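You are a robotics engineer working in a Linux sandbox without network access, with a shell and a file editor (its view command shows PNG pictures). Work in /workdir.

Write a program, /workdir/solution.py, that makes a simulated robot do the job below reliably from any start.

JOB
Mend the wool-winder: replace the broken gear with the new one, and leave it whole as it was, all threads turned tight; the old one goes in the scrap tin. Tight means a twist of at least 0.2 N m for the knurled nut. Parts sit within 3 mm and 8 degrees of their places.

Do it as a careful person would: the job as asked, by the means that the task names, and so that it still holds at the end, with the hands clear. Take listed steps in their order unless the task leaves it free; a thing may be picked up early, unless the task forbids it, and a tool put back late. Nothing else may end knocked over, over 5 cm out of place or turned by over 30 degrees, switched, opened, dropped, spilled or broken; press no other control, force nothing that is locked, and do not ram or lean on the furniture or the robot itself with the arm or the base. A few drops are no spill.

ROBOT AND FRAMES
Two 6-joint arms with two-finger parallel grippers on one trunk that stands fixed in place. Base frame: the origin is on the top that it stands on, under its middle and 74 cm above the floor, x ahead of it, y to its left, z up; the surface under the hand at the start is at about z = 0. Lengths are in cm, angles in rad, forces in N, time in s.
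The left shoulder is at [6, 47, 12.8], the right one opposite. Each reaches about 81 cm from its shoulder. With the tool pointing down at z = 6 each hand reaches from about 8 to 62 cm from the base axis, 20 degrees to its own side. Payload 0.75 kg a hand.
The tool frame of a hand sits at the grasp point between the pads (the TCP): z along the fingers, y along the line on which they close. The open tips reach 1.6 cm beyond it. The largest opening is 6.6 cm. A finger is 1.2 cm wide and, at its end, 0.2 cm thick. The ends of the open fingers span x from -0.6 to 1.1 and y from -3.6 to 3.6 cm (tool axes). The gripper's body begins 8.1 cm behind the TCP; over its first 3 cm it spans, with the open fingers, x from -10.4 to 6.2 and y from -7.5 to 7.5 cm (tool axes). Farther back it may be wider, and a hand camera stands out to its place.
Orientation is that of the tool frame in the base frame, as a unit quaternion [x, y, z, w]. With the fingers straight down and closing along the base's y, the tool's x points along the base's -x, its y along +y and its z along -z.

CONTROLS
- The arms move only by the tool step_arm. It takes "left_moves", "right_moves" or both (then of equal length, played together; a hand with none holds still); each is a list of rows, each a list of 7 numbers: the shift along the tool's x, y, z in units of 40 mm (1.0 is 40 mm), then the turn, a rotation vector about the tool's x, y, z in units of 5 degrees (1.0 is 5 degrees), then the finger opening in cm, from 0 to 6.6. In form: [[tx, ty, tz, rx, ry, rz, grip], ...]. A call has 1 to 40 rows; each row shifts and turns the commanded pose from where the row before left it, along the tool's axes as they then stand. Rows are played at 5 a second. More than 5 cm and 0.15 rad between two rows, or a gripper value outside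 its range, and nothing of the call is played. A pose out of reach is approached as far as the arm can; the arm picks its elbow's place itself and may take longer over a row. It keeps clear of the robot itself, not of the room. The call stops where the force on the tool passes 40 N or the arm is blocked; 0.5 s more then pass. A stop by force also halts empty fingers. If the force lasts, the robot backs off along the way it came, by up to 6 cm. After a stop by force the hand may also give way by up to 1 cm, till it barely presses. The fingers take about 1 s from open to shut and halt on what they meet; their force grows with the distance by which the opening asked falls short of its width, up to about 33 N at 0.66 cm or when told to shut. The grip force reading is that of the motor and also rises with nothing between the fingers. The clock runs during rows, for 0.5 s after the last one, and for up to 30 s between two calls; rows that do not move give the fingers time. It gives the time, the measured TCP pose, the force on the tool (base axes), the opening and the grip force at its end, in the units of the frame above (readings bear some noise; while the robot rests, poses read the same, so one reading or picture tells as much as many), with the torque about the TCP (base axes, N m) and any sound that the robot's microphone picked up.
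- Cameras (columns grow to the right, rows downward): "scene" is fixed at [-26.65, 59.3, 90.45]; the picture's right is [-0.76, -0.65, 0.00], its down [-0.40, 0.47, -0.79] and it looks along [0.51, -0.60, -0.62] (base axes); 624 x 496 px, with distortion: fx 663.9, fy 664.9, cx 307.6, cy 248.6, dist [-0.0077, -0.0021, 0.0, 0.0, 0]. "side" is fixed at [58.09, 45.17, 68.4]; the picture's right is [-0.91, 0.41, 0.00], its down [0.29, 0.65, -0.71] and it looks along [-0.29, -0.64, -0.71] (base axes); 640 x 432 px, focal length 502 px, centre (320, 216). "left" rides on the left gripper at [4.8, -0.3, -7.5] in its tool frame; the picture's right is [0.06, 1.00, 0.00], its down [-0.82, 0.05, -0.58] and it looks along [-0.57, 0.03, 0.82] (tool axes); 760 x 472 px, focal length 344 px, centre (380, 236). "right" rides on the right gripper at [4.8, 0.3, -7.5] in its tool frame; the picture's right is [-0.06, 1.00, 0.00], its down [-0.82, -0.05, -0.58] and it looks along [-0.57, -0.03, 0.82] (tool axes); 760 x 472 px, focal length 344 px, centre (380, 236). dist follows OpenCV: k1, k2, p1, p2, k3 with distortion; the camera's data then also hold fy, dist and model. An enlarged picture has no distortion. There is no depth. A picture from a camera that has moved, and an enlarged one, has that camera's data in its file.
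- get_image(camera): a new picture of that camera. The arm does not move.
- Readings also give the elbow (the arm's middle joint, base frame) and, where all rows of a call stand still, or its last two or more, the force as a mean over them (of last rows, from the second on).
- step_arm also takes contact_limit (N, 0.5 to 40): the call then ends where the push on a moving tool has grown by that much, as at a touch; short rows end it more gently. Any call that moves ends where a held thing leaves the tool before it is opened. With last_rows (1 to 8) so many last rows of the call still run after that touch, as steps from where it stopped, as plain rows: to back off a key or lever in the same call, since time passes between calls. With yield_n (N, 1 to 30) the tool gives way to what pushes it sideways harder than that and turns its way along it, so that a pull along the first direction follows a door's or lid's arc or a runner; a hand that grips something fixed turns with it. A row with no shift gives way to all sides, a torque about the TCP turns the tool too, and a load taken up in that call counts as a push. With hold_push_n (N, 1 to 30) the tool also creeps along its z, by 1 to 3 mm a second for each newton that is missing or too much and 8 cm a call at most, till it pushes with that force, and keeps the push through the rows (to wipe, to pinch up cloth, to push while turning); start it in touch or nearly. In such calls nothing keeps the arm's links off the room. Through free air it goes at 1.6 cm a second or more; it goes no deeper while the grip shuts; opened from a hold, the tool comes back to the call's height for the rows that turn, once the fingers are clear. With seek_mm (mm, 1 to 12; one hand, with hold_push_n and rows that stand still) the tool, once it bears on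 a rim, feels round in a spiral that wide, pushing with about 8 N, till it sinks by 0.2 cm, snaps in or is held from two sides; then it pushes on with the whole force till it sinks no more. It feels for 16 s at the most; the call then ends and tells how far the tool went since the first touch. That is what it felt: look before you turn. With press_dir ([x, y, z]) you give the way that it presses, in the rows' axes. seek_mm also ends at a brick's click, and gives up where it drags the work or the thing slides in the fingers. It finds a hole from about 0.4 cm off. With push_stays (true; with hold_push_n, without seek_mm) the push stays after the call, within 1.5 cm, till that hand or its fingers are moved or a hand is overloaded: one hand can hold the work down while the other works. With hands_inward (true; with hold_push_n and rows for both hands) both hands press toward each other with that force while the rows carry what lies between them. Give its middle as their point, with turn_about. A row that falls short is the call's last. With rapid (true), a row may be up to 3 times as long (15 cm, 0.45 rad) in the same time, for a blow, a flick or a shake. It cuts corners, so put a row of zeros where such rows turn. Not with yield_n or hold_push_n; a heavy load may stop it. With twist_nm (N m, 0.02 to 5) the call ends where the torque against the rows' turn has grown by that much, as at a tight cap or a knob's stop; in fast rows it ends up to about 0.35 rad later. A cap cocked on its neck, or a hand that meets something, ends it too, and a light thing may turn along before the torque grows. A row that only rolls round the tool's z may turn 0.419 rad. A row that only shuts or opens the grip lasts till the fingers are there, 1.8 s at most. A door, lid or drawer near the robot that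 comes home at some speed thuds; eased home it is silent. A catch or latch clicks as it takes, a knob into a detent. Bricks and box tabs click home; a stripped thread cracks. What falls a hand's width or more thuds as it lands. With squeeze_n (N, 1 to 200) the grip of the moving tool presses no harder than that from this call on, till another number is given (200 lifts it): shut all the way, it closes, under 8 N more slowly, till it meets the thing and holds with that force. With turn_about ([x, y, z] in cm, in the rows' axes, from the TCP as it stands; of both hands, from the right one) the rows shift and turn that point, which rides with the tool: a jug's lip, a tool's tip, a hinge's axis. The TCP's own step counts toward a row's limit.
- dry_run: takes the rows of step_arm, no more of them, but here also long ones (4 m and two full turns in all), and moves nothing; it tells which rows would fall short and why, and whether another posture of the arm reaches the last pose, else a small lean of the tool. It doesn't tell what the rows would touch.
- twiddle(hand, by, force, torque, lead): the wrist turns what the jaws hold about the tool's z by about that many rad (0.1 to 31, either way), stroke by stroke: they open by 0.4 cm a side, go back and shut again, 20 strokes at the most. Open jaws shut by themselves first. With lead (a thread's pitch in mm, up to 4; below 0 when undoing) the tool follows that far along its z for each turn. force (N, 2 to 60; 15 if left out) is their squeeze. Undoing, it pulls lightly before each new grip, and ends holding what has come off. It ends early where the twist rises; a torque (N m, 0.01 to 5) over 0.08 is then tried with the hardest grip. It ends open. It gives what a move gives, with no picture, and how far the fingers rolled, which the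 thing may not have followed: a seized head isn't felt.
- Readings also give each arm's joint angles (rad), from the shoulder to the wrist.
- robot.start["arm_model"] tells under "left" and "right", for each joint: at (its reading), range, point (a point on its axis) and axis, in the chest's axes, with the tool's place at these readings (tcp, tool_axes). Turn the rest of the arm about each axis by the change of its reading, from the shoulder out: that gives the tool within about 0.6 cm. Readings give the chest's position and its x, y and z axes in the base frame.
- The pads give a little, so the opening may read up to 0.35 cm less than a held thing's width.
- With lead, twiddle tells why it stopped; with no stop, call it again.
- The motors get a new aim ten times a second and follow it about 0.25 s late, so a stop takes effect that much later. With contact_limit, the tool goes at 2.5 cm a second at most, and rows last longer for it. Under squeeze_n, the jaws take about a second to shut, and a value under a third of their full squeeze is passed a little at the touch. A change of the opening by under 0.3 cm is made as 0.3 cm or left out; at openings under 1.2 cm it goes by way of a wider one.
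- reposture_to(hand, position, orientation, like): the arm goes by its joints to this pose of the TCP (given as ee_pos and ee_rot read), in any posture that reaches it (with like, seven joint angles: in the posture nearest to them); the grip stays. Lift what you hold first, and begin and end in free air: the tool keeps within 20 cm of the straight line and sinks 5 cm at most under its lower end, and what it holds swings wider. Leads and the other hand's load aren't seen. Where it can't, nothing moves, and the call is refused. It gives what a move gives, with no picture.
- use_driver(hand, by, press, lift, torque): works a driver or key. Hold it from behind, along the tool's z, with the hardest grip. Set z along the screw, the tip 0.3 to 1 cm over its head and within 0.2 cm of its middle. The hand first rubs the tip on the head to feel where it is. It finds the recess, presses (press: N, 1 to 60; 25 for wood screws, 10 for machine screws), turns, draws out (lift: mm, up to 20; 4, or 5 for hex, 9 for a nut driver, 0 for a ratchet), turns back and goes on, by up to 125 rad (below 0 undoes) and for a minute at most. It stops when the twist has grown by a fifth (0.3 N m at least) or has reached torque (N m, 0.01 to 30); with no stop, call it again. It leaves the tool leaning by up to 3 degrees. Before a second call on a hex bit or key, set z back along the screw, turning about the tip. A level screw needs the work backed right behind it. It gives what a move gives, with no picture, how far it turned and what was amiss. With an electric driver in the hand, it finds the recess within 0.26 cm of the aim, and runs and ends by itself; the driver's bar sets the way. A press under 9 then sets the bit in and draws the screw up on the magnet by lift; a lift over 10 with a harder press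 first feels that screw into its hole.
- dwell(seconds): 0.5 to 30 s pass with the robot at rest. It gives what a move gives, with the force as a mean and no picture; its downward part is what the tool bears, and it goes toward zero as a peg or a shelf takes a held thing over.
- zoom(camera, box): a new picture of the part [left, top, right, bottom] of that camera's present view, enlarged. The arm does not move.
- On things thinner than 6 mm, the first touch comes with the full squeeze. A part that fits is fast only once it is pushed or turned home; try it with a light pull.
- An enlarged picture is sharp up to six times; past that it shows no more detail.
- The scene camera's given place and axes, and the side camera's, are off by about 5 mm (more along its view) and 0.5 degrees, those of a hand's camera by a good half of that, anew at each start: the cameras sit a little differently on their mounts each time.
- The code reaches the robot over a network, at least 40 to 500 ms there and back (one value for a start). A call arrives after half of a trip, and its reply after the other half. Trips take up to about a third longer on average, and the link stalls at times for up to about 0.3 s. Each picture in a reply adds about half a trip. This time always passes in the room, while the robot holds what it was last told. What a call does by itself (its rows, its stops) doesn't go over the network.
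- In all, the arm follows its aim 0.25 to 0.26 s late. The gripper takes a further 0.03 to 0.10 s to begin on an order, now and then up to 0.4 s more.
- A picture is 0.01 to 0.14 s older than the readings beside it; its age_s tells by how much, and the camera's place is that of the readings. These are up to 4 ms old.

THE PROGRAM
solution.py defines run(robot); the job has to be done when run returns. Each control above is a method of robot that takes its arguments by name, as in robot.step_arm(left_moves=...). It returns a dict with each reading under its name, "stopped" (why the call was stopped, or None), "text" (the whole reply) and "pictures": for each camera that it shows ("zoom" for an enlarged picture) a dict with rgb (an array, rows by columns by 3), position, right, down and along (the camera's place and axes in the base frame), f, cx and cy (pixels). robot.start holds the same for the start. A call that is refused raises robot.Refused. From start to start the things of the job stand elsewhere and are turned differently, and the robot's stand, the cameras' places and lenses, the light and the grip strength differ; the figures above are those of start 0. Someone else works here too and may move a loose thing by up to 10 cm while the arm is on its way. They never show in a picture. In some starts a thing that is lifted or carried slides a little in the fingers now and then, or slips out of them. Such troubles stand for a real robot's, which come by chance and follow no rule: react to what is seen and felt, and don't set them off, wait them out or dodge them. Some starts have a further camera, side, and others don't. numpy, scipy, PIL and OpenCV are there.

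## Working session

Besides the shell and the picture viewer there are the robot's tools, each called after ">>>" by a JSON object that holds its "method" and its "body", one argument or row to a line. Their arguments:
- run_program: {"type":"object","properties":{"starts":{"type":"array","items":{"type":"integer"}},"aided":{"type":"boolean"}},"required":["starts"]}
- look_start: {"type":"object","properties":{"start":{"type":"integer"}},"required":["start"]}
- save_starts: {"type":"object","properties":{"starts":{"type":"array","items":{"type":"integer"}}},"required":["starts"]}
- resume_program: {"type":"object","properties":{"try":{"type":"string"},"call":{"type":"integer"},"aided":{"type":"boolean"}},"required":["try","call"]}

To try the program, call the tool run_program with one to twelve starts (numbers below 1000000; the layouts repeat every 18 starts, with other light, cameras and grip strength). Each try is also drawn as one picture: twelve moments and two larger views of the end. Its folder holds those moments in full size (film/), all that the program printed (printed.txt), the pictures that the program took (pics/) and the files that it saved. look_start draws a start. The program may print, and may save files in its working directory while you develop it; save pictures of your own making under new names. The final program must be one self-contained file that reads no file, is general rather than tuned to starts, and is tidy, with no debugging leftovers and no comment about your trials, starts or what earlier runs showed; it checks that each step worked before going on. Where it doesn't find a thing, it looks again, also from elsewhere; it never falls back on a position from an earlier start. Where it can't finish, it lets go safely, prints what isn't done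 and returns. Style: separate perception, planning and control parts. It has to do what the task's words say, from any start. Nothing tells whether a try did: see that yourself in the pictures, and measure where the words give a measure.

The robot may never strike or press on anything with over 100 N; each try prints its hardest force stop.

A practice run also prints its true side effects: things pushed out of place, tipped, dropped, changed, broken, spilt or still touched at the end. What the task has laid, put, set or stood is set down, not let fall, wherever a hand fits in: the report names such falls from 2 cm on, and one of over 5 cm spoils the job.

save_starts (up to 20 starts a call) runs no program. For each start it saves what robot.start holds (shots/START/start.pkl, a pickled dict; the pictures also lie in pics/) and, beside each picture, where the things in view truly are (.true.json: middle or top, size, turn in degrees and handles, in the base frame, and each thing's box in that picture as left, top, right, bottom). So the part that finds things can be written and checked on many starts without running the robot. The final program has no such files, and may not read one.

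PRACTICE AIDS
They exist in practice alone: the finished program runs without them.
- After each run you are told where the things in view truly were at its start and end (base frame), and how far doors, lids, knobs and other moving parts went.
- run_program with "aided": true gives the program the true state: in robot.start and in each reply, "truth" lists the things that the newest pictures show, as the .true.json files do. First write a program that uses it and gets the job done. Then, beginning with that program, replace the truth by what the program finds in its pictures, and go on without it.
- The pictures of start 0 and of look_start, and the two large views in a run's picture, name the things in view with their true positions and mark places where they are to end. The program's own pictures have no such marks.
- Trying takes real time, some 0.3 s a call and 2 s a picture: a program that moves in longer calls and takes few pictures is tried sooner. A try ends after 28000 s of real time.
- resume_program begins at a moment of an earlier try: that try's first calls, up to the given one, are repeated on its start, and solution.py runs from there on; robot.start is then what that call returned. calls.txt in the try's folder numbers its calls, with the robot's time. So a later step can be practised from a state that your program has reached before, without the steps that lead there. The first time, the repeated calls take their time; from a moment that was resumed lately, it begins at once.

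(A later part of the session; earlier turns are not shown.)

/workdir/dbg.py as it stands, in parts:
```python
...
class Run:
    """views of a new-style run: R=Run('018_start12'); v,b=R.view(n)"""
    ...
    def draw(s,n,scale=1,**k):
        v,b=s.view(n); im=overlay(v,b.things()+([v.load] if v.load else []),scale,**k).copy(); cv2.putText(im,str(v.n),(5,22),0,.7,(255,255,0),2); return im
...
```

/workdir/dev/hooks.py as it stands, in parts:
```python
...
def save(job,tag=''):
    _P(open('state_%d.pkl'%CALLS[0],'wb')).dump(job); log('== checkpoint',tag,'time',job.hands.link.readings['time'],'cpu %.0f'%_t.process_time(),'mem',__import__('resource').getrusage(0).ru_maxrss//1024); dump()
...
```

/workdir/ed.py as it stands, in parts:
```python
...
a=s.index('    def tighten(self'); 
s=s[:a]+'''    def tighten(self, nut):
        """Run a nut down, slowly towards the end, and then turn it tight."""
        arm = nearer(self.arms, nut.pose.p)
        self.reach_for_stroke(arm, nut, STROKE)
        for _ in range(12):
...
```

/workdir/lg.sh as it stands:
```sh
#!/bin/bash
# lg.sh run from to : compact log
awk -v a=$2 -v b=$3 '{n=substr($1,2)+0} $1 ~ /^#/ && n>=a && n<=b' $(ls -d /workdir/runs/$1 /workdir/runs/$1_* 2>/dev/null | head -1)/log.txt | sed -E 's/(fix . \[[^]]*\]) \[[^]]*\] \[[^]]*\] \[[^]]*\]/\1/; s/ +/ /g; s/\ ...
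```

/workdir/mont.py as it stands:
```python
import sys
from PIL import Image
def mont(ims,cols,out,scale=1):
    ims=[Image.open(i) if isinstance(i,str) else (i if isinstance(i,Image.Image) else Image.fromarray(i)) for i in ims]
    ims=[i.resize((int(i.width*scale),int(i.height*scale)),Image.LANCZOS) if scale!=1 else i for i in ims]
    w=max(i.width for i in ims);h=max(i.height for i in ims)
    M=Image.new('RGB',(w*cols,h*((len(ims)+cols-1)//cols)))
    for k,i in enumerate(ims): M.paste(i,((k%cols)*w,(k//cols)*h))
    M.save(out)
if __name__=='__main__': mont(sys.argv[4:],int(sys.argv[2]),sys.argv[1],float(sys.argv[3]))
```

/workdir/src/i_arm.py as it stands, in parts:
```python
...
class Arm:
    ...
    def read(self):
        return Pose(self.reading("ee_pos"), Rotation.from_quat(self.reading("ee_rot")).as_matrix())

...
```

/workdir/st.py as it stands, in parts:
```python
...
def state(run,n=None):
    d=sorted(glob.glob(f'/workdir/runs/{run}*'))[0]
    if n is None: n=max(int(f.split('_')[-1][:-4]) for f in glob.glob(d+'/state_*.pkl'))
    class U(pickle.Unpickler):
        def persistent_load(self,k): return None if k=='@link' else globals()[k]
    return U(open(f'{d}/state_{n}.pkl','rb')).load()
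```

```bash
cd /workdir && ./lg.sh 039_start114 95 150 200
```

```text
#98 settle 6 [-0.1 0.05 0.06] 0.2deg
#99 load [0.98/42] hold [0.28 0.02 8.61] d [-0.01 0.03 -0.07] gap 1.64
#99 locate holder 0.89 [1.00/65] [46.93 -36.49 1.03] 
#105 settle 6 [0.24 0.07 0.07] 1.1deg
#106 load [0.98/41] hold [0.25 0.02 8.58] d [-0.05 0.02 -0.1 ] gap 1.64
#106 locate holder 0.86 [0.98/54] [46.93 -36.48 1.02] 
#112 settle 6 [0.08 -0.1 0.05] 0.8deg
#113 load [0.98/41] hold [0.28 0.01 8.59] d [-0.02 0.02 -0.09] gap 1.64
#113 locate holder 0.89 [1.00/62] [46.96 -36.5 1.01] 
#119 settle 6 [-0.12 -0.04 0.06] 1.1deg
#120 load [1.00/43] hold [0.28 0.02 8.6 ] d [-0.01 0.02 -0.07] gap 1.64
#120 locate holder 0.89 [1.00/67] [46.94 -36.49 1.02] 
#126 settle 6 [0.01 -0.03 0.05] 0.9deg
#126 TROUBLE in line_up the hand does not come to rest where it should []
#126 RECOVER () {'set_down': False}
#126 == checkpoint recover time 166.5 cpu 14 mem 169
#130 slide r 2.00 True 3 moved [0.42 0.2 2.05] push 0 F [-2. -0.7 -6.1] gap 1.64
#130 put guide holder
#131 travel r [47.18 -36.48 14.72] top 14.7 miss [0.21 0.17 -0.29] t 172.6
#132 load [1.00/43] hold [0.24 0.01 8.62] d [-0.06 0.02 -0.05] gap 1.64
#132 locate holder 0.90 [1.00/71] [46.95 -36.47 1.06] 
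#133 settle 1 [-0. 0.01 -0.07] 0.2deg
#134 load [0.95/41] hold [0.28 0.02 8.6 ] d [-0.02 0.03 -0.08] gap 1.64
#134 locate holder 0.87 [0.98/60] [46.95 -36.49 1.03] 
#136 slide r -0.88 True 2 moved [0.22 0.06 -0.91] push 0 F [-4.5 -1.6 2.4] gap 1.64
#137 load [0.96/43] hold [0.43 0. 8.54] d [0.13 0.01 -0.13] gap 1.64
#137 locate holder 0.88 [1.00/61] [46.93 -36.51 1.01] 
#144 slide r -2.34 False 7 moved [0.34 0.1 -1.52] push 4 F [-5.3 -2.1 9.7] gap 1.64
#145 load [0.55/24 0.94/44] hold [0.8 0.01 8.45] d [0. 0. 0.] gap 1.64
#145 locate holder 0.87 [1.00/55] [46.94 -36.51 1.02] 
#145 release
#147 grip 2.95 2.94 0.1 [4.2 0.8 0.8]
#150 slide r 2.48 True 3 moved [0.2 0.1 2.51] push 0 F [-1.9 -0.5 -5. ] gap 2.94
```

```bash
cd /workdir && cat dev/hooks.py; cat st.py; ls runs/039_start114 | head -40
```

```text
import pickle as _pk, time as _t, traceback as _tb
np.set_printoptions(precision=2,suppress=True,linewidth=220)
CALLS=[0]; _LOG=open('log.txt','w'); VIEWS=[]; JOB=[None]
def log(*a): print('#%d'%CALLS[0],*a,file=_LOG,flush=True)
_call=Link.call
def _logged(self,name,**kw):
    CALLS[0]+=1; r=_call(self,name,**kw)
    extra=[l for l in r['text'].split('\n') if not any(l.startswith(k) for k in ('time:','left_','right_','chest ','left joints','right joints','taken','stops so far')) and l!=r['stopped']]
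    if name not in('get_image','zoom') and (extra or r['stopped']): log('   !!',name,{k:v for k,v in kw.items() if 'moves' not in k},'|',r['stopped'],'|',' / '.join(extra))
    if r['stopped'] and 'left the tool' in r['stopped']:
        for arm in self.arms:
            if arm.load:
                log('SLIP',arm.load.name,'part at',(arm.pose@arm.hold).p,'hand',arm.pose.p)
                for cam in ('scene','side',arm.side):
                    if cam in self.robot.start['pictures']:
                        CALLS[0]+=1; self.robot.get_image(camera=cam) if 0 else _call(self,'get_image',camera=cam); W=true_base(self)
                        log('SLIP truth',cam,[(t['centre'],W and W.inv()(t['centre']),t['tilt']) for t in truth(self,TRUE[arm.load.name])])
    return r
Link.call=_logged
TRUE={'cone':'winding cone','guide':'yarn guide','turntable':'push-on turntable','crank':'push-on crank',"crank's nut":'knurled nut',"guide's nut":'knurled nut','bridge':'bridge plate','broken gear':'broken gear','new gear':'new gear'}
def truth(link,name=None):
    T=[t for t in link.readings.get('truth',[]) if 'centre' in t]
    return T if name is None else [t for t in T if t['name']==name]
_REF={}
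def true_base(link):
    T={t['name']:t for t in truth(link)}
    if 'winder base' in T:
        b=T['winder base']; c=np.array(b['centre']); k=(c[0],c[1],b['yaw'])
        if _REF.get('k')!=k:
            yaw=np.radians(b['yaw'])
            if 'large gear' in T and 'small gear' in T:
                d=np.array(T['small gear']['centre'])-T['large gear']['centre']; yaw+=np.clip(wrap(np.arctan2(d[1],d[0])-yaw),-.006,.006)
            _REF.update(k=k,W=flat(c[0],c[1],0,yaw))
        _REF['tilt']=b['tilt']
    return _REF.get('W')
def versus(link,bench,part,pose=None):
    W=true_base(link); T=truth(link,TRUE.get(getattr(part,'name',''),'scrap tin' if part is bench.tin else '-')); part=part.at(pose or part.pose)
    if W is None or not T: return ''
    M=bench.base.pose@W.inv(); mid=part.pose(part.middle); t=min(T,key=lambda t:np.linalg.norm(M(t['centre'])-mid))
    return 'est-true %s true_in_W %s yaw %.0f/%.0f tilt %.0f/%s'%(bench.base.pose.R.T@(mid-M(t['centre'])),W.inv()(t['centre']),np.degrees(wrap(part.pose.yaw-bench.base.pose.yaw)),np.degrees(wrap(np.radians(t['yaw'])-W.yaw)),np.degrees(part.pose.lean),t['tilt'])
_FITS=[]
_fo=fit_outline
def fit_outline(*a,**k):
    f=_fo(*a,**k); _FITS.append(f); return f
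def _q():
    s=' '.join('%.2f/%d'%(f.share,f.count) for f in _FITS[:7]); _FITS.clear(); return '['+s+']'
def _wrap(cls,name,after=None,before=None):
    f=getattr(cls,name)
    def g(self,*a,**k):
        if before: before(self,*a,**k)
        n=CALLS[0]
        try: r=f(self,*a,**k)
        except Trouble as t:
            if not getattr(t,'told',0): t.told=1; log('   TROUBLE in',name,t,_q())
            raise
        if after: after(self,r,n,*a,**k)
        return r
    setattr(cls,name,g)
def _moved(b):
    k=tuple(b.base.pose.p); r=_REF.get('b')!=k; _REF['b']=k; return r
def _pp(P): return (P.p,P.R)
def _keep(self,v,n,arm):
    b=self.bench; VIEWS.append(dict(n=CALLS[0],side=arm.side,gap=arm.gap,v=[v],load=arm.load and arm.load.name,first_hold=arm.first_hold and _pp(arm.first_hold),before=_pp(v.tool),mount=_pp(arm.mount),truth=truth(self.link),given=list(self.link.readings['pictures'][arm.side]['position'])))
    if len(VIEWS)>1: _close(VIEWS[-2])
    _snap(b)
def _snap(b):
    if VIEWS and 'v' in VIEWS[-1]:
        d=VIEWS[-1]; v=d['v'][0]; d.update(camera=_pp(v.camera),tool=_pp(v.tool),parts={k:(_pp(p.pose),p.place) for k,p in b.parts.items()},fixed={k:_pp(getattr(b,k).pose) for k in('base','board','rails','leaflet','holder','tin')})
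def _close(d): d.pop('v',None)
_al=Arm.look
def _look(self):
    v=_al(self); _FITS.clear(); _keep(JOB[0].eyes,v,0,self); return v
Arm.look=_look
_wrap(Eyes,'measure_load',lambda s,r,n,arm,v:(_snap(s.bench),log('   load',_q(),'hold',arm.hold.p,'d',arm.hold.p-arm.first_hold.p,'gap',arm.gap)))
_wrap(Eyes,'fix',lambda s,r,n,arm,v:(_snap(s.bench),log('   fix',arm.side[0],_q(),arm.misreading.rest[:3],np.degrees(arm.misreading.rest[3:]),np.degrees(arm.misreading.offsets[:6]).round(1),versus(s.link,s.bench,arm.load) if arm.load else '','base %s %.1f'%(s.bench.base.pose.p[:2],np.degrees(s.bench.base.pose.yaw)) if _moved(s.bench) else '','BASE TILT %s'%_REF['tilt'] if true_base(s.link) and _REF.get('tilt') else '')))
def _nm(b,t): return getattr(t,'name','tin' if t is b.tin else 'holder')
_wrap(Eyes,'locate',lambda s,r,n,v,t,*a,**k:log('   locate',_nm(s.bench,t),'%.2f'%r[1],_q()[:30],r[0].p,versus(s.link,s.bench,t,r[0])))
_wrap(Eyes,'locate_tumbled',lambda s,r,n,v,t,*a,**k:(_q(),log('   tumbled',t.name,'%.2f'%r[1],r[0].p,versus(s.link,s.bench,t,r[0]),'cpu %.0f'%_t.process_time())))
_wrap(Eyes,'find',lambda s,r,n,*a:_snap(s.bench))
_wrap(Eyes,'watch',lambda s,r,n,*a:_snap(s.bench))
_wrap(Bench,'whereabouts',lambda s,r,n,p:log('  FOUND',p.name,r,p.pose.p,'lean %.0f'%np.degrees(p.pose.lean)))
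_wrap(Eyes,'locate_on_seat',lambda s,r,n,v,t:(_snap(s.bench),log('   on_seat',t.name,r,_q(),'h %.2f'%s.bench.height(t),versus(s.link,s.bench,t))))
_wrap(Eyes,'read_mesh',lambda s,r,n,v:log('   mesh %.1f |%.2f|'%(np.degrees(s.bench.mesh()),abs(s.bench.mesh_votes)),[(t['name'][0],t['yaw']) for t in truth(s.link) if t['name'] in('large gear','small gear','winder base')]))
_wrap(Eyes,'survey',lambda s,r,n,*a:log('survey',r,s.bench.board.pose.p,np.degrees(s.bench.board.pose.yaw),s.bench.base.pose.p,np.degrees(s.bench.base.pose.yaw),'gear',s.bench.parts['new gear'].pose.p))
_wrap(Arm,'calibrate_mount',lambda s,r,n:log('mount',s.side,r,_q(),s.mount.p-s.nominal_mount.p))
_wrap(Arm,'settle',lambda s,r,n,goal,*a,**k:CALLS[0]>n and log('   settle',CALLS[0]-n,s.miss(goal)[:3],'%.1fdeg'%np.degrees(np.linalg.norm(s.miss(goal)[3:]))))
_Z={}
def _ll(s,t):
    a=np.linalg.solve(s.jacobian(),difference(s.command,s.read()))
    if abs(a[5])>.018: log('      ROLLDRIFT',s.side,(a*1000).round(),'roll %.2f'%s.roll,(t*1000).round())
_wrap(Arm,'learn_lag',None,_ll)
_wrap(Arm,'slide',lambda s,r,n,d,*a,**k:log('   slide',s.side[0],'%.2f'%d,r,CALLS[0]-n,'moved',s.pose(s.focus)-_Z['p'],'push %.0f'%s.push,'F',s.force,'gap',s.gap),lambda s,*a,**k:_Z.update(p=s.pose(s.focus)))
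_wrap(Arm,'nudge',lambda s,r,n,*a,**k:s.push>4 and log('      push',s.side[0],'%.0f'%s.push,s.pose(s.focus)-_Z['q'],s.force),lambda s,*a,**k:_Z.update(q=s.pose(s.focus)))
_wrap(Arm,'wiggle',lambda s,r,n,*a:log('   wiggle',a,s.pose(s.focus)-_Z['p'],s.force),lambda s,*a,**k:_Z.update(p=s.pose(s.focus)))
_wrap(Arm,'roll_to',lambda s,r,n,*a,**k:log('   roll %.2f'%s.chain.posture(s.read())[2],r,'lag %.3f'%(s.chain.posture(s.read())[2]-s.roll),'twist %.2f'%s.twist,s.force,s.gap,s.reading('grasp_force')))
_wrap(Arm,'set_grip',lambda s,r,n,g,**k:log('   grip',g,s.gap,s.reading('grasp_force'),s.force))
_wrap(Arm,'travel',lambda s,r,n,route:log('   travel',s.side[0],route[-1].p,'top %.1f'%max(p.p[2] for p in route),'miss',s.pose.p-route[-1].p,'t',s.link.readings['time']))
_wrap(Hands,'take',None,lambda s,p,m:log(' take',p.name,'from',p.place,m.arm.side,'pitch %.0f'%np.degrees(np.arccos(np.clip(-m.grasp.R[2,2],-1,1))),'->',m.target.place,m.target.pose.p,'' if m.grasp.regular else 'ODD w%.1f aside %.1f pick %+.0f put %+.0f tilt %.0f'%(m.grasp.width,m.grasp.aside,_sl(p.pose@m.grasp),_sl(m.target.pose@m.grasp),np.degrees(m.target.pose.lean))))
def _sl(t): return np.degrees(slant(t))*np.sign(t.R[2,0])
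_wrap(Hands,'put',None,lambda s,a,t:log(' put',a.load.name,t.place))
for _n in('hunt','loosen','tighten','pull_off','release','line_up','reach_for','insert','grip','lift_nut'):
    _wrap(Hands,_n,None,(lambda nm:lambda s,*a,**k:log('  '+nm))(_n) if _n in('hunt','loosen','tighten','pull_off','release') else None)
class _P(_pk.Pickler):
    def persistent_id(self,o):
        if isinstance(o,type) and globals().get(o.__name__) is o and o.__module__==Pose.__module__: return o.__name__
        if isinstance(o,Link): return '@link'
def save(job,tag=''):
    _P(open('state_%d.pkl'%CALLS[0],'wb')).dump(job); log('== checkpoint',tag,'time',job.hands.link.readings['time'],'cpu %.0f'%_t.process_time(),'mem',__import__('resource').getrusage(0).ru_maxrss//1024); dump()
def load(robot,run,n):
    link=Link(robot)
    class U(_pk.Unpickler):
        def persistent_load(self,k): return link if k=='@link' else globals()[k]
    CALLS[0]=n; job=U(open('/workdir/runs/%s/state_%d.pkl'%(run,n),'rb')).load(); JOB[0]=job
    new=make_parts(); link.arms=list(job.arms)
    job.bench.board=Ground(BOARD,job.bench.board.pose)
    for a in job.arms: a.__dict__.setdefault('grasp',Grasp(Pose(),a.load.width if a.load else 1)); a.__dict__.setdefault('push',0.); a.__dict__.setdefault('strain',np.zeros(6))
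    for a in job.arms:
        if 'error' in a.__dict__: a.misreading=Misreading(a.chain); a.misreading.learn(a.fixed_at,a.__dict__.pop('error'),True)
    for k,p in job.bench.parts.items():
        keep={a:p.__dict__[a] for a in('pose','place','fast','tried') if a in p.__dict__}; p.__dict__.update(new[k].__dict__); p.fast=p.fast and keep['place']=='seat'; p.__dict__.update(keep)
    for k,solids in (('base',base_solids()),('tin',tin_solids()),('holder',HOLDER)):
        b=getattr(job.bench,k); b.__dict__.update(Body(solids,b.pose).__dict__)
    return job
def dump(): _pk.dump([{k:x for k,x in d.items() if k!='v'} for d in VIEWS],open('views.pkl','wb'))
def drive(job,count=99,patience=3):
    JOB[0]=job; seen=[0]; _rec=Job.recover
    def rec(self,*a,**k):
        seen[0]+=1; log('RECOVER',a,k); save(self,'recover')
        if seen[0]>patience: raise KeyboardInterrupt
        return _rec(self,*a,**k)
    Job.recover=rec
    try:
        if CALLS[0]==0: job.get_ready(); save(job,'ready')
        while job.steps and count:
            step=job.steps[0]; log('STEP',step); job.do_next_step(); save(job,str(step)); count-=1
        if not job.steps: job.finish(); print('finished')
    except BaseException as e:
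        log(_tb.format_exc()); print('ended at',job.steps[:1],repr(e))
    finally: dump(); print('calls',CALLS[0],'recoveries',seen[0])
DROP=dict(armed=False,names=(),rng=None,done=set())
_put=Hands.put; _play=Arm.play
def _dput(self,arm,target):
    key=(arm.load.name,len(JOB[0].steps))
    DROP['armed']=arm.load.name in DROP['names'] and arm.grasp.regular and key not in DROP['done'] and DROP['rng'].random()<DROP.get('p',1); DROP['done'].add(key)
    return _put(self,arm,target)
def _dplay(self,rows,end,**o):
    if DROP['armed'] and self.load and len(rows)>3:
        DROP['armed']=False; k=int(DROP['rng'].integers(min(4,len(rows)-2),max(min(len(rows)-1,10),3)+1)); rows=[list(r) for r in rows[:k+2]]; g=min(OPEN,self.gap+1.3)
        for r in rows[k-1:]: r[6]=g
        self.link.call('step_arm',**{self.side+'_moves':rows}); self.link.call('step_arm',**{self.side+'_moves':[self.row()]*2})
        for r in rows: self.command=self.command@Pose(np.array(r[:3])*4,rot(np.radians(np.array(r[3:6])*5)))
        self.link.call('get_image',camera='scene'); W=true_base(self.link)
        log('DROP',self.load.name,'row',k,'from',(self.pose@self.hold).p,[(t['centre'],W and W.inv()(t['centre']),t['tilt']) for t in truth(self.link,TRUE[self.load.name])])
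        raise Trouble('dropped on purpose')
    return _play(self,rows,end,**o)
Hands.put=_dput; Arm.play=_dplay
def drop_drive(job,names,count=99,patience=4,p=1,skip=()):
    JOB[0]=job; seen=[0]; _rec=Job.recover; st=job.hands.link.robot.start; out=[]
    DROP.update(names=names,p=p,rng=np.random.default_rng(int(abs(st['left_ee_pos'][0]*1000+st['right_ee_pos'][1]*77700))))
    def rec(self,*a,**k):
        seen[0]+=1; log('RECOVER',a,k); save(self,'recover')
        if seen[0]>patience: raise KeyboardInterrupt
        return _rec(self,*a,**k)
    Job.recover=rec; import builtins; pr=builtins.print
    globals()['print']=lambda *a,**k: pr(*a,**k) if 'file' in k else None
    try:
        if CALLS[0]==0: job.get_ready(); save(job,'ready')
        while job.steps and count:
            step=job.steps[0]; log('STEP',step); seen[0]=0; count-=1
            try: job.do_next_step(); out.append('%s:%d'%(step[0],seen[0]))
            except KeyboardInterrupt:
                out.append(step[0]+':FAIL'); log('STEPFAIL')
                if len(job.steps)<12 or job.bench.parts[step[0]].place=='seat': break
                for a in job.arms:
                    if a.load: a.set_grip(OPEN)
                _rec(job,False); job.steps.pop(0)
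            save(job,str(step))
        if not job.steps: job.finish(); out.append('finished')
    except BaseException as e:
        log(_tb.format_exc()); out.append(repr(e))
    finally: dump(); pr('calls',CALLS[0],*out)
exec(open('/workdir/dbg.py').read()); exec(open('/workdir/src/z_job.py').read())
def state(run,n=None):
    d=sorted(glob.glob(f'/workdir/runs/{run}*'))[0]
    if n is None: n=max(int(f.split('_')[-1][:-4]) for f in glob.glob(d+'/state_*.pkl'))
    class U(pickle.Unpickler):
        def persistent_load(self,k): return None if k=='@link' else globals()[k]
    return U(open(f'{d}/state_{n}.pkl','rb')).load()
calls.txt
film
film.png
log.txt
pics
printed.txt
solution.py
state_1024.pkl
state_1129.pkl
state_1172.pkl
state_1241.pkl
state_126.pkl
state_1287.pkl
state_1333.pkl
state_14.pkl
state_1412.pkl
state_1458.pkl
state_151.pkl
state_190.pkl
state_206.pkl
state_257.pkl
state_309.pkl
state_388.pkl
state_392.pkl
state_46.pkl
state_466.pkl
state_470.pkl
state_509.pkl
state_567.pkl
state_618.pkl
state_620.pkl
state_625.pkl
state_683.pkl
state_754.pkl
state_840.pkl
state_907.pkl
state_981.pkl
views.pkl
```

```bash
cd /workdir && ./lg.sh 039_start114 60 98 160 | grep -v ' load ' ; echo ......; ./lg.sh 039_start114 981 1030 160 | grep -v ' load '
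```

```text
#60 put guide holder
#61 travel r [47.31 -35.9 14.16] top 18.7 miss [0.12 0.08 0.92] t 97.7
#62 locate holder 0.90 [0.99/79] [46.94 -36.46 0.97] 
#65 settle 3 [0.06 0.01 0.07] 0.2deg
#66 locate holder 0.86 [0.98/58] [46.95 -36.49 0.99] 
#70 slide r -0.67 False 4 moved [0.01 0.19 -0.2 ] push 4 F [-2.6 -2.5 7.2] gap 1.64
#71 locate holder 0.88 [1.00/59] [46.94 -36.5 0.99] 
#72 slide r 0.46 True 1 moved [-0.12 0.14 0.46] push 0 F [5.8 2.1 -3.8] gap 1.64
#73 locate holder 0.89 [1.00/62] [46.95 -36.49 1.01] 
#77 settle 4 [-0.03 -0.03 -0.08] 0.7deg
#78 locate holder 0.87 [0.98/61] [46.92 -36.5 1. ] 
#82 slide r -0.81 False 4 moved [0.12 0.15 -0.35] push 4 F [2.5 -0.6 7.5] gap 1.64
#83 locate holder 0.88 [0.98/65] [46.93 -36.5 0.99] 
#84 slide r 0.48 True 1 moved [-0.07 0.03 0.52] push 0 F [3.6 1.7 -5.4] gap 1.64
#85 locate holder 0.87 [0.98/63] [46.93 -36.47 1.03] 
#91 settle 6 [-0.05 -0.04 -0.09] 0.9deg
#92 locate holder 0.88 [0.99/66] [46.93 -36.48 1.01] 
#98 settle 6 [-0.1 0.05 0.06] 0.2deg
......
#981 fix r [0.99/340 0.99/221 1.00/120] 
#981 on_seat guide's nut True [0.99/75] h 0.02 est-true [-0.04 -0.04 0.07] true_in_W [8.14 0. 5.6 ] yaw 150/50 tilt 0/0
#981 == checkpoint ("guide's nut", 'tight') time 1509.0 cpu 154 mem 169
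#981 STEP ('guide', 'seat')
#981 take guide from holder right pitch 0 -> seat [28.3 -15.95 3. ] 
#982 travel r [47.38 -36.41 13.46] top 14.0 miss [0.6 0.94 0.36] t 1515.6
#983 locate guide 0.62 [0.73/44 0.72/51 0.09/7 0.00/0 [46.87 -36.51 1.41] est-true [-0.24 0.08 0.11] true_in_W [30.9 20.85 5.6 ] yaw -70/-71 tilt 3/0
#984 ROLLDRIFT right [-10. -61. 51. -16. -21. 32.] roll -0.04 [-13. -17. 79. -13. -72. 34.]
#985 ROLLDRIFT right [-9. -67. 55. -18. -24. 19.] roll -0.05 [-4. -15. 40. -21. -16. 32.]
#989 settle 6 [-0.21 -0.03 -0.24] 0.5deg
#990 locate guide 0.70 [0.81/51 0.84/63 0.23/18 0.00/ [47. -36.49 1.29] est-true [-0.27 0.19 -0.02] true_in_W [30.9 20.85 5.6 ] yaw -70/-71 tilt 3/0
#996 settle 6 [-0.19 -0.14 -0.22] 0.7deg
#997 locate guide 0.85 [0.98/51] [47.02 -36.48 1.19] est-true [-0.27 0.21 -0.12] true_in_W [30.9 20.85 5.6 ] yaw -70/-71 tilt 3/0
#1003 settle 6 [-0.17 -0.16 -0.24] 0.7deg
#1004 locate guide 0.85 [0.98/50] [47.06 -36.47 1.18] est-true [-0.28 0.24 -0.13] true_in_W [30.9 20.85 5.6 ] yaw -70/-71 tilt 2/0
#1010 settle 6 [-0.16 0.04 -0.18] 0.4deg
#1011 locate guide 0.86 [1.00/49] [47.05 -36.47 1.18] est-true [-0.28 0.23 -0.12] true_in_W [30.9 20.85 5.6 ] yaw -70/-71 tilt 2/0
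#1017 settle 6 [-0.22 -0.06 -0.26] 0.6deg
#1018 locate guide 0.84 [0.98/49] [47.06 -36.45 1.17] est-true [-0.29 0.24 -0.13] true_in_W [30.9 20.85 5.6 ] yaw -71/-71 tilt 2/0
#1024 settle 6 [-0.16 -0.07 -0.27] 0.3deg
#1024 TROUBLE in line_up the hand does not come to rest where it should []
#1024 RECOVER () {'set_down': False}
#1024 == checkpoint recover time 1561.5 cpu 155 mem 169
#1026 travel r [48.32 -36.28 19.24] top 19.2 miss [0.74 0.67 0.1 ] t 1564.1
#1026 take guide from holder right pitch 0 -> seat [28.3 -15.95 3. ] 
#1027 travel r [47.71 -36.39 13.61] top 19.3 miss [0.87 0.8 -0.04] t 1566.0
#1028 locate guide 0.75 [0.89/41] [47.02 -36.43 1.12] est-true [-0.3 0.18 -0.18] true_in_W [30.9 20.85 5.6 ] yaw -71/-71 tilt 2/0
```

```bash
cd /workdir && sed -n 100,126p runs/039_start114/calls.txt | cut -c1-420
```

```text
100 139.1 s step_arm
101 140.2 s step_arm
102 141.2 s step_arm
103 142.3 s step_arm
104 143.3 s step_arm
105 144.4 s step_arm
106 144.8 s get_image
107 146.1 s step_arm
108 147.2 s step_arm
109 148.3 s step_arm
110 149.4 s step_arm
111 150.4 s step_arm
112 151.6 s step_arm
113 152.0 s get_image
114 153.3 s step_arm
115 154.5 s step_arm
116 155.9 s step_arm
117 157.0 s step_arm
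118 158.1 s step_arm
119 159.1 s step_arm
120 159.4 s get_image
121 160.7 s step_arm
122 161.7 s step_arm
123 163.1 s step_arm
124 164.5 s step_arm
125 165.5 s step_arm
126 166.5 s step_arm
```

View /workdir/runs/039_start114/film.png

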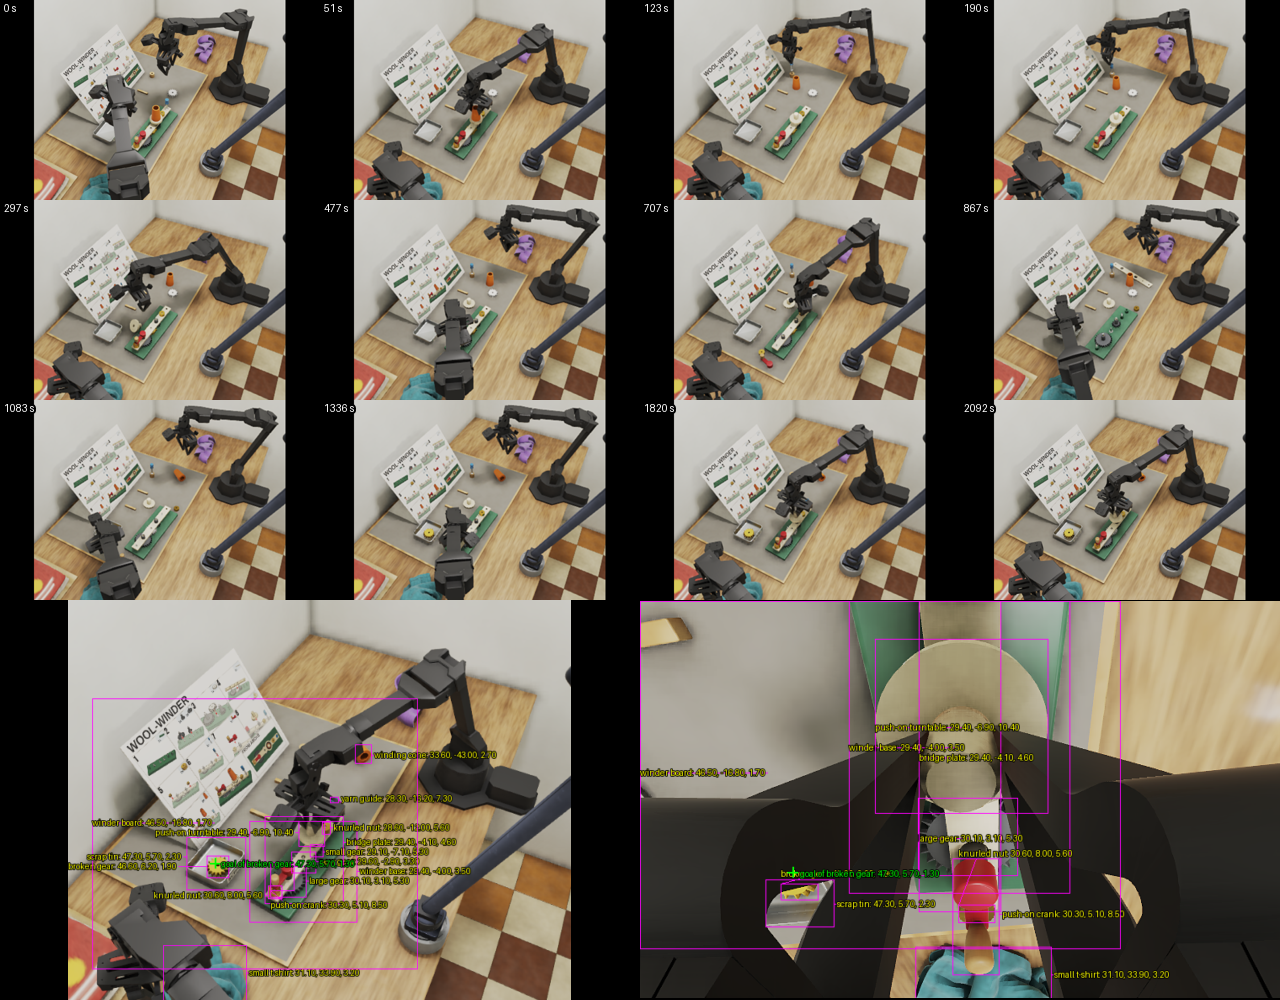

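```bash
cd /workdir && cat dbg.py | head -80; grep -c ROLLDRIFT runs/03[89]_*/log.txt
```

```text
import glob,pickle,sys,json,time
import numpy as np, cv2
for _f in sorted(glob.glob('/workdir/src/[a-y]_*.py')): exec(compile(open(_f).read(),_f,'exec'))
from mont import mont
import os
if os.path.exists('/workdir/v/a.png'): os.remove('/workdir/v/a.png')
np.set_printoptions(precision=2,suppress=True,linewidth=160)
def overlay(view,bodies,scale=2,box=None,spacing=0.15,gamma=1.0,at=None,half=120):
    im=(255*(view.rgb/255)**gamma).astype('uint8')
    im=cv2.resize(im,None,fx=scale,fy=scale,interpolation=cv2.INTER_CUBIC)
    for k,b in enumerate(bodies):
        if not any(s.edges and s.colour for s in b.solids): continue
        P=outline(view.camera.p,[b],[x for x in bodies if x is not b],spacing)[0]; px=view.pixels(P); px=px[view.sees(px)]
        for u in (px+.5)*scale-.5:
            cv2.circle(im,(int(round(u[0])),int(round(u[1]))),1 if scale>1.4 else 0,[(255,0,255),(0,255,255),(0,0,255),(255,0,0)][k%4],-1)
    if at is not None:
        c=np.clip(view.pixels(np.array(at,float)),half,(view.width-half,view.height-half)); box=[c[0]-half,c[1]-half,c[0]+half,c[1]+half]
    if box: im=im[int(box[1]*scale):int(box[3]*scale),int(box[0]*scale):int(box[2]*scale)]
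    return im
def truth_pose(T):
    T={t['name']:t for t in T if 'centre' in t}
    a,b=np.array(T['large gear']['centre']),np.array(T['yarn guide']['centre'])
    c=T['winder base']['centre']
    return flat(c[0],c[1],0,np.arctan2(*(b-a)[1::-1]))
def old_views(run):
    D=pickle.load(open(glob.glob(f'/workdir/runs/{run}*/log.pkl')[0],'rb')); out=[]
    for d in D['views']:
        v=View(d['pic']); v.n=d['n']; v.side=d['side']; v.gap=d['gap']; v.mount=Pose(*d['mount']); v.camera=Pose(*d['camera']); v.read=Pose(*d['read']); v.note=d.get('note')
        hide_fingers(v,v.camera@v.mount.inv(),v.gap); out.append(v)
    return out
def shot(s): return pickle.load(open(f'/workdir/shots/{s}/start.pkl','rb'))
def shot_truth(s):
    T=[]
    for c in ('scene','side','left','right'):
        try: T+=json.load(open(f'/workdir/shots/{s}/pics/000_{c}.true.json'))['things']
        except FileNotFoundError: pass
    return T
def shot_layout(s):
    T=shot_truth(s); D={t['name']:t for t in T if 'centre' in t}
    tin=[t for t in T if t['name']=='scrap tin'][0]; tin=flat(*tin.get('centre',tin.get('top'))[:2],0,np.radians(tin['yaw']))
    b=D.get('winder board'); B=flat(*b['centre'][:2],0,np.radians(b['yaw'])) if b else tin@flat(22.5,-.5,0)
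    return truth_pose(T),B,tin,D

from PIL import Image
class Run:
    """views of a new-style run: R=Run('018_start12'); v,b=R.view(n)"""
    def __init__(s,run):
        s.dir=sorted(glob.glob(f'/workdir/runs/{run}*'))[0]; s.D={d['n']:d for d in pickle.load(open(s.dir+'/views.pkl','rb'))}; s.pics=[]
        for f in sorted(glob.glob(s.dir+'/pics/*_left.json')+glob.glob(s.dir+'/pics/*_right.json'),key=lambda f:int(f.split('/')[-1].split('_')[0])):
            if 'true' not in f: s.pics.append((f,json.load(open(f))))
        k=0
        for n,d in s.D.items():
            for j in range(k,len(s.pics)):
                if (np.abs(np.array(s.pics[j][1]['position'])-d['given']).max()<.011 if 'given' in d else j>=4): d['file']=s.pics[j]; k=j+1; break
    def view(s,n):
        n=max(k for k in s.D if k<=n); d=s.D[n]; f,j=d['file']; v=View(dict(j,rgb=np.array(Image.open(f[:-5]+'.png').convert('RGB'))))
        v.n=n; v.d=d; v.camera=Pose(*d['camera']); v.tool=Pose(*d['tool']); v.gap=d['gap']; hide_fingers(v,v.tool,v.gap); b=Bench(); v.screens=[]
        for k,p in d['fixed'].items(): getattr(b,k).pose=Pose(*p)
        for k,(p,place) in d['parts'].items(): b.parts[k].pose=Pose(*p); b.parts[k].place=place
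        v.load=b.parts.get(d['load']); return v,b
    def draw(s,n,scale=1,**k):
        v,b=s.view(n); im=overlay(v,b.things()+([v.load] if v.load else []),scale,**k).copy(); cv2.putText(im,str(v.n),(5,22),0,.7,(255,255,0),2); return im
def edges_img(v,bodies,others,at,half=130,scale=2,reach=2.2,behind=None):
    im=overlay(v,[],scale).copy()
    P,out,inner,outer=outline(v.camera.p,bodies,others,0.2); k=v.sees(v.pixels(P)); P,out,inner,outer=P[k],out[k],inner[k],outer[k]
    sight,px=P-v.camera.p,v.pixels(P); normal=unit((np.cross(np.cross(sight,out),sight)@v.camera.R)[:,:2]/v.f)
    off,w=find_edges(v,px,normal,inner,outer,reach)
    for p,o,ww,nn in zip(px,off,w,normal):
        cv2.circle(im,tuple(int(x) for x in (p+.5)*scale),2,(0,255,0) if ww>0 and abs(o)<1.5 else (255,255,0) if ww>0 else (255,0,0),-1)
    c=np.clip(v.pixels(np.array(at,float)),half,(v.width-half,v.height-half)); box=[c[0]-half,c[1]-half,c[0]+half,c[1]+half]
    return im[int(box[1]*scale):int(box[3]*scale),int(box[0]*scale):int(box[2]*scale)]
runs/038_start100/log.txt:1
runs/038_start101/log.txt:1
runs/038_start102/log.txt:1
runs/038_start103/log.txt:1
runs/038_start104/log.txt:2
runs/038_start105/log.txt:3
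runs/038_start106/log.txt:1
runs/038_start107/log.txt:3
runs/038_start108/log.txt:1
runs/038_start109/log.txt:3
runs/038_start110/log.txt:2
runs/038_start111/log.txt:2
runs/039_start112/log.txt:4
runs/039_start113/log.txt:1
runs/039_start114/log.txt:3
runs/039_start115/log.txt:2
runs/039_start116/log.txt:2
runs/039_start117/log.txt:1
```

```bash
cd /workdir && ./lg.sh 039_start114 612 640 220 | grep -v ' load ' ; echo ......; ./lg.sh 039_start114 1172 1290 160 | grep -v ' load ' | grep -v ' fix '
```

```text
#613 push r 4 [0. -0. -0.02] [-0.3 3. 13.6]
#613 slide r -2.05 False 7 moved [0.07 0.04 -1.23] push 4 F [-0.3 3. 13.6] gap 5.25
#614 fix r [0.92/262] est-true [0.02 0.08 0. ] true_in_W [-1.1 -0.02 3.3 ] yaw -10/81 tilt 0/0 
#614 mesh -9.3 |1.19| [('w', -96.0), ('l', -98.0), ('s', -97.0)]
#614 release
#616 grip 6.55 6.55 0.1 [-3.1 -5.8 -2.4]
#617 slide r 1.79 True 1 moved [0.27 0.43 2.03] push 0 F [1. -0.1 -6.1] gap 6.55
#618 fix r [0.90/366] 
#618 on_seat new gear True [0.78/59 0.78/59 0.78/59 0.16/14 0.06/5] h 0.03 est-true [0.06 0.08 0.02] true_in_W [-1.1 -0.02 3.3 ] yaw -9/81 tilt 0/0
#618 == checkpoint ('new gear', 'seat') time 930.3 cpu 93 mem 169
#618 STEP ('bridge', 'seat')
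#618 take bridge from board right pitch 0 -> seat [29.64 -3.82 4.2 ] 
#619 travel r [38.22 -42.3 4.35] top 11.6 miss [0.25 0.48 0.87] t 936.0
#620 locate bridge 0.33 [0.00/0 0.24/59 0.20/73 0.20/6 [37.02 -48.38 1. ] est-true [-1.02 -0.17 0.1 ] true_in_W [44.6 12.4 1.3] yaw -90/-86 tilt 0/0
#620 TROUBLE in watch a thing is not where it was []
#620 RECOVER () {'set_down': False}
#620 == checkpoint recover time 936.0 cpu 94 mem 169
#620 hunt
#621 travel r [35.98 -42.51 15.9 ] top 15.9 miss [-0.19 0.18 -0.55] t 939.6
#622 tumbled bridge 0.71 [36.99 -50.16 0.86] est-true [0.04 0.02 -0.04] true_in_W [45.31 12.38 1.3 ] yaw -85/-84 tilt 0/0 cpu 110
#623 travel r [36.42 -50.1 10.26] top 15.3 miss [-0.14 0.13 0.57] t 957.5
#624 tumbled bridge 0.99 [36.99 -50.06 1.02] est-true [-0.06 0.01 0.12] true_in_W [45.31 12.38 1.3 ] yaw -84/-84 tilt 0/0 cpu 125
#624 FOUND bridge board [36.99 -50.06 1.02] lean 0
#624 take bridge from board right pitch 0 -> seat [29.64 -3.82 4.2 ] 
#625 !! step_arm {} | stopped in row 4 (right hand): the force on the tool passed its limit at 49 N (the readings are from after the stop);  | 
#625 TROUBLE in travel stopped in row 4 (right hand): the force on the tool passed its limit at 49 N (the readings are from after the stop);  []
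#625 RECOVER () {'set_down': False}
#625 == checkpoint recover time 974.9 cpu 125 mem 169
#625 take bridge from board right pitch 0 -> seat [29.64 -3.82 4.2 ] 
#626 travel r [37.29 -50.06 5.52] top 9.7 miss [1.51 -0.45 3.83] t 976.4
#627 locate bridge 0.96 [0.99/240] [37. -50.04 0.95] est-true [-0.07 0.02 0.05] true_in_W [45.31 12.38 1.3 ] yaw -84/-84 tilt 0/0
#629 settle 2 [-0.12 -0.11 -0.02] 0.6deg
#630 locate bridge 0.97 [1.00/289] [37.04 -50.09 1.01] est-true [-0.03 0.06 0.11] true_in_W [45.31 12.38 1.3 ] yaw -84/-84 tilt 0/0
#632 settle 2 [0. -0.05 0.02] 0.3deg
#633 locate bridge 0.97 [1.00/292] [37.04 -50.08 0.98] est-true [-0.05 0.06 0.08] true_in_W [45.31 12.38 1.3 ] yaw -84/-84 tilt 0/0
#635 slide r -1.31 True 2 moved [0.23 -0.02 -1.23] push 0 F [-2.7 0.4 2.9] gap 4.89
#636 locate bridge 0.97 [1.00/288] [37.02 -50.1 0.97] est-true [-0.02 0.05 0.07] true_in_W [45.31 12.38 1.3 ] yaw -84/-84 tilt 0/0
#637 settle 1 [-0.04 -0.04 0.01] 0.8deg
#638 grip 0.0 3.12 32.8 [-3.2 0.4 0.8]
#640 slide r 1.60 True 2 moved [-0.07 0.02 1.53] push 0 F [-0.3 0.9 -7. ] gap 3.12
......
#1172 on_seat crank True [1.00/123] h 0.06 est-true [0.06 -0.04 0.07] true_in_W [-9.14 -0. 8.5 ] yaw 0/-0 tilt 0/0
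#1172 == checkpoint ('crank', 'seat') time 1734.9 cpu 161 mem 169
#1172 STEP ('turntable', 'seat')
#1172 take turntable from board right pitch 0 -> seat [29.3 -6.89 6.7 ] 
#1173 travel l [30. 40. 23.] top 23.0 miss [0.21 -0.16 0.12] t 1742.2
#1174 travel r [39.14 -17.6 8.85] top 22.9 miss [0.66 0.5 0.75] t 1745.5
#1175 locate turntable 0.93 [1.00/101] [39. -17.77 1.01] est-true [-0.14 -0.11 0.11] true_in_W [13.09 10.94 2.9 ] yaw -161/12 tilt 0/0
#1179 settle 4 [-0.16 -0.05 -0.17] 0.5deg
#1180 locate turntable 0.90 [0.98/93] [39.02 -17.78 1. ] est-true [-0.14 -0.09 0.1 ] true_in_W [13.09 10.94 2.9 ] yaw -161/12 tilt 0/0
#1184 settle 4 [-0.01 -0.06 -0.18] 0.4deg
#1185 locate turntable 0.87 [0.95/90] [39.01 -17.79 0.99] est-true [-0.12 -0.1 0.09] true_in_W [13.09 10.94 2.9 ] yaw -161/12 tilt 0/0
#1192 slide r -3.19 True 7 moved [-0.02 -0.02 -3.17] push 2 F [-9. -7.4 -0.6] gap 3.82
#1193 locate turntable 0.90 [1.00/73] [39.03 -17.79 0.97] est-true [-0.12 -0.08 0.07] true_in_W [13.09 10.94 2.9 ] yaw -161/12 tilt 0/0
#1194 grip 0.0 2.03 33.0 [-7.4 -7.2 -0.1]
#1197 slide r 1.69 True 3 moved [-0.26 -0.13 1.73] push 0 F [0.5 0.2 -7.3] gap 2.03
#1198 put turntable seat
#1199 travel r [29.32 -6.51 13.3 ] top 13.7 miss [0.74 0.48 0.77] t 1774.2
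#1206 settle 6 [-0.12 -0.25 -0.29] 0.2deg
#1213 settle 6 [-0.28 -0.23 -0.36] 0.5deg
#1220 settle 6 [-0.24 -0.3 -0.38] 0.6deg
#1227 settle 6 [-0.18 -0.15 -0.31] 0.3deg
#1234 settle 6 [-0.31 -0.25 -0.37] 0.6deg
#1241 settle 6 [-0.17 -0.24 -0.34] 0.4deg
#1241 TROUBLE in line_up the hand does not come to rest where it should []
#1241 RECOVER () {'set_down': False}
#1241 == checkpoint recover time 1819.6 cpu 163 mem 169
#1244 slide r 2.00 True 2 moved [0.64 0.84 2.97] push 0 F [-3.3 -6.6 -4.6] gap 2.0
#1244 put turntable seat
#1245 travel r [29.32 -6.5 13.05] top 15.0 miss [0.82 0.72 0.69] t 1824.7
#1252 settle 6 [-0.27 -0.48 -0.62] 0.9deg
#1259 settle 6 [-0.2 -0.35 -0.35] 0.8deg
#1266 settle 6 [-0.18 -0.33 -0.33] 0.7deg
#1273 settle 6 [-0.22 -0.29 -0.33] 0.8deg
#1280 settle 6 [-0.22 -0.29 -0.33] 0.8deg
#1287 settle 6 [-0.22 -0.29 -0.34] 0.8deg
#1287 TROUBLE in line_up the hand does not come to rest where it should []
#1287 RECOVER () {'set_down': False}
#1287 == checkpoint recover time 1871.8 cpu 165 mem 169
#1290 slide r 2.00 True 2 moved [0.63 1.08 3.14] push 0 F [-2.4 -4.2 -3.9] gap 2.0
#1290 put turntable seat
```

```bash
cd /workdir && cat > /tmp/a.py <<'E'
exec(open('/workdir/st.py').read())
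for n in (14,46,126,151,257,392,509,618,683,840,981,1024,1129,1172,1241,1287,1333,1412,1458):
    j=state('039_start114',n); print(n,[(a.lag*1000).round().astype(int).tolist() for a in j.arms])
E
python3 /tmp/a.py
```

```text
14 [[[-4, -27, -10, -4, -4, -4], [4, 9, 10, 4, 4, 4]], [[-4, -27, -10, -4, -4, -4], [4, 9, 10, 4, 4, 4]]]
46 [[[-4, -27, -10, -4, -4, -4], [4, 9, 10, 4, 4, 4]], [[-4, -27, -11, -6, -5, -3], [4, 10, 8, 3, 4, 5]]]
126 [[[-4, -27, -10, -4, -4, -4], [4, 9, 10, 4, 4, 4]], [[0, -31, -11, -14, -8, 0], [7, 7, 8, 2, 1, 6]]]
151 [[[-4, -27, -10, -4, -4, -4], [4, 9, 10, 4, 4, 4]], [[1, -31, -11, -16, -8, 0], [9, 7, 8, 2, 1, 8]]]
257 [[[-1, -26, -12, -8, -2, -2], [5, 13, 4, 3, 5, 11]], [[-3, -31, -7, -10, 0, -12], [3, 7, 11, 10, 3, -1]]]
392 [[[-3, -25, -8, -5, -5, -4], [4, 12, 6, 0, 3, -1]], [[-2, -31, -8, -12, -3, 2], [5, 8, 11, 2, 2, 3]]]
509 [[[-3, -25, -8, -5, -5, -4], [4, 12, 6, 0, 3, -1]], [[-2, -30, -10, -17, 7, -1], [4, 6, 3, 4, 14, 11]]]
618 [[[-4, -25, -5, -10, -8, -4], [3, 12, 9, 2, -1, 1]], [[-1, -40, -6, -8, -6, -11], [9, -1, 20, 10, 4, 1]]]
683 [[[-4, -25, -5, -10, -8, -4], [3, 12, 9, 2, -1, 1]], [[-5, -51, -6, 9, -9, -10], [3, -6, 13, 22, 6, -2]]]
840 [[[-5, -33, -6, -11, -4, 1], [2, 3, 7, -4, 3, 6]], [[-6, -46, -7, 16, -3, -7], [4, -3, 11, 19, 10, 0]]]
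981 [[[-3, -34, -6, -11, -6, 0], [3, 5, 3, -4, 3, 6]], [[-6, -45, -8, 5, -3, -9], [2, 2, 9, 14, 6, 1]]]
1024 [[[-3, -34, -6, -11, -6, 0], [3, 5, 3, -4, 3, 6]], [[-9, -66, 20, -22, -23, 2], [1, -22, 40, -13, -11, 8]]]
1129 [[[-3, -34, -6, -11, -6, 0], [3, 5, 3, -4, 3, 6]], [[-8, -55, 20, -19, -16, 2], [11, -14, 40, 1, -4, 10]]]
1172 [[[-3, -40, -5, -11, -8, -2], [4, -1, 10, -5, 6, 3]], [[-8, -55, 20, -19, -16, 2], [11, -14, 40, 1, -4, 10]]]
1241 [[[-3, -40, -5, -11, -8, -2], [4, -1, 10, -5, 6, 3]], [[-2, -64, 20, -6, -27, -2], [10, -24, 40, 4, -10, 5]]]
1287 [[[-3, -40, -5, -11, -8, -2], [4, -1, 10, -5, 6, 3]], [[-1, -65, 20, -6, -28, -3], [12, -24, 40, 2, -10, 5]]]
1333 [[[-3, -40, -5, -11, -8, -2], [4, -1, 10, -5, 6, 3]], [[-2, -64, 20, -4, -24, 0], [10, -22, 40, 2, -9, 5]]]
1412 [[[-3, -40, -5, -11, -8, -2], [4, -1, 10, -5, 6, 3]], [[-3, -63, 20, -9, -27, -3], [10, -18, 40, 0, -9, 4]]]
1458 [[[-3, -40, -5, -11, -8, -2], [4, -1, 10, -5, 6, 3]], [[0, -62, 20, -4, -29, -1], [8, -21, 40, 3, -14, 5]]]
```

```bash
cd /workdir && cat mont.py; cat > /tmp/a.py <<'E'
exec(open('/workdir/dbg.py').read())
R=Run('039_start114')
ims=[]
for n in (509,620,622,624,627,630):
    ims.append(R.draw(n))
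    d=R.D[max(k for k in R.D if k<=n)]
    print(n,d['tool'][0],'cone belief',d['parts']['cone'][0][0],[(t['name'],t['centre'],t['tilt'],t['yaw']) for t in d['truth'] if t['name'] in('winding cone','bridge plate')])
Image.fromarray(np.vstack([np.hstack(ims[i:i+2]) for i in (0,2,4)])).save('/workdir/v/a.png')
E
python3 /tmp/a.py
```

```text
import sys
from PIL import Image
def mont(ims,cols,out,scale=1):
    ims=[Image.open(i) if isinstance(i,str) else (i if isinstance(i,Image.Image) else Image.fromarray(i)) for i in ims]
    ims=[i.resize((int(i.width*scale),int(i.height*scale)),Image.LANCZOS) if scale!=1 else i for i in ims]
    w=max(i.width for i in ims);h=max(i.height for i in ims)
    M=Image.new('RGB',(w*cols,h*((len(ims)+cols-1)//cols)))
    for k,i in enumerate(ims): M.paste(i,((k%cols)*w,(k//cols)*h))
    M.save(out)
if __name__=='__main__': mont(sys.argv[4:],int(sys.argv[2]),sys.argv[1],float(sys.argv[3]))
509 [ 38.2  -41.94   4.17] cone belief [ 41.09 -30.12   0.9 ] [('bridge plate', [38.0, -42.6, 1.3], 0, 164.0), ('winding cone', [35.9, -35.8, 4.4], 0, -137.0)]
620 [ 38.46 -41.85   5.14] cone belief [ 41.09 -30.12   0.9 ] [('bridge plate', [37.2, -49.8, 1.3], 0, 178.0), ('winding cone', [35.9, -47.0, 4.9], 19, -158.0)]
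622 [ 35.76 -42.37  15.39] cone belief [ 41.09 -30.12   0.9 ] [('bridge plate', [37.1, -50.5, 1.3], 0, 180.0), ('winding cone', [35.6, -46.5, 4.4], 0, -153.0)]
624 [ 36.29 -49.97  10.76] cone belief [ 41.09 -30.12   0.9 ] [('bridge plate', [37.1, -50.5, 1.3], 0, 180.0), ('winding cone', [35.6, -46.5, 4.4], 0, -153.0)]
627 [ 38.92 -50.53   9.24] cone belief [ 41.09 -30.12   0.9 ] [('bridge plate', [37.1, -50.5, 1.3], 0, 180.0), ('winding cone', [37.0, -47.1, 4.9], 24, -151.0)]
630 [ 37.43 -49.95   3.96] cone belief [ 41.09 -30.12   0.9 ] [('bridge plate', [37.1, -50.5, 1.3], 0, 180.0), ('winding cone', [33.9, -43.8, 2.7], 95, -126.0)]
```

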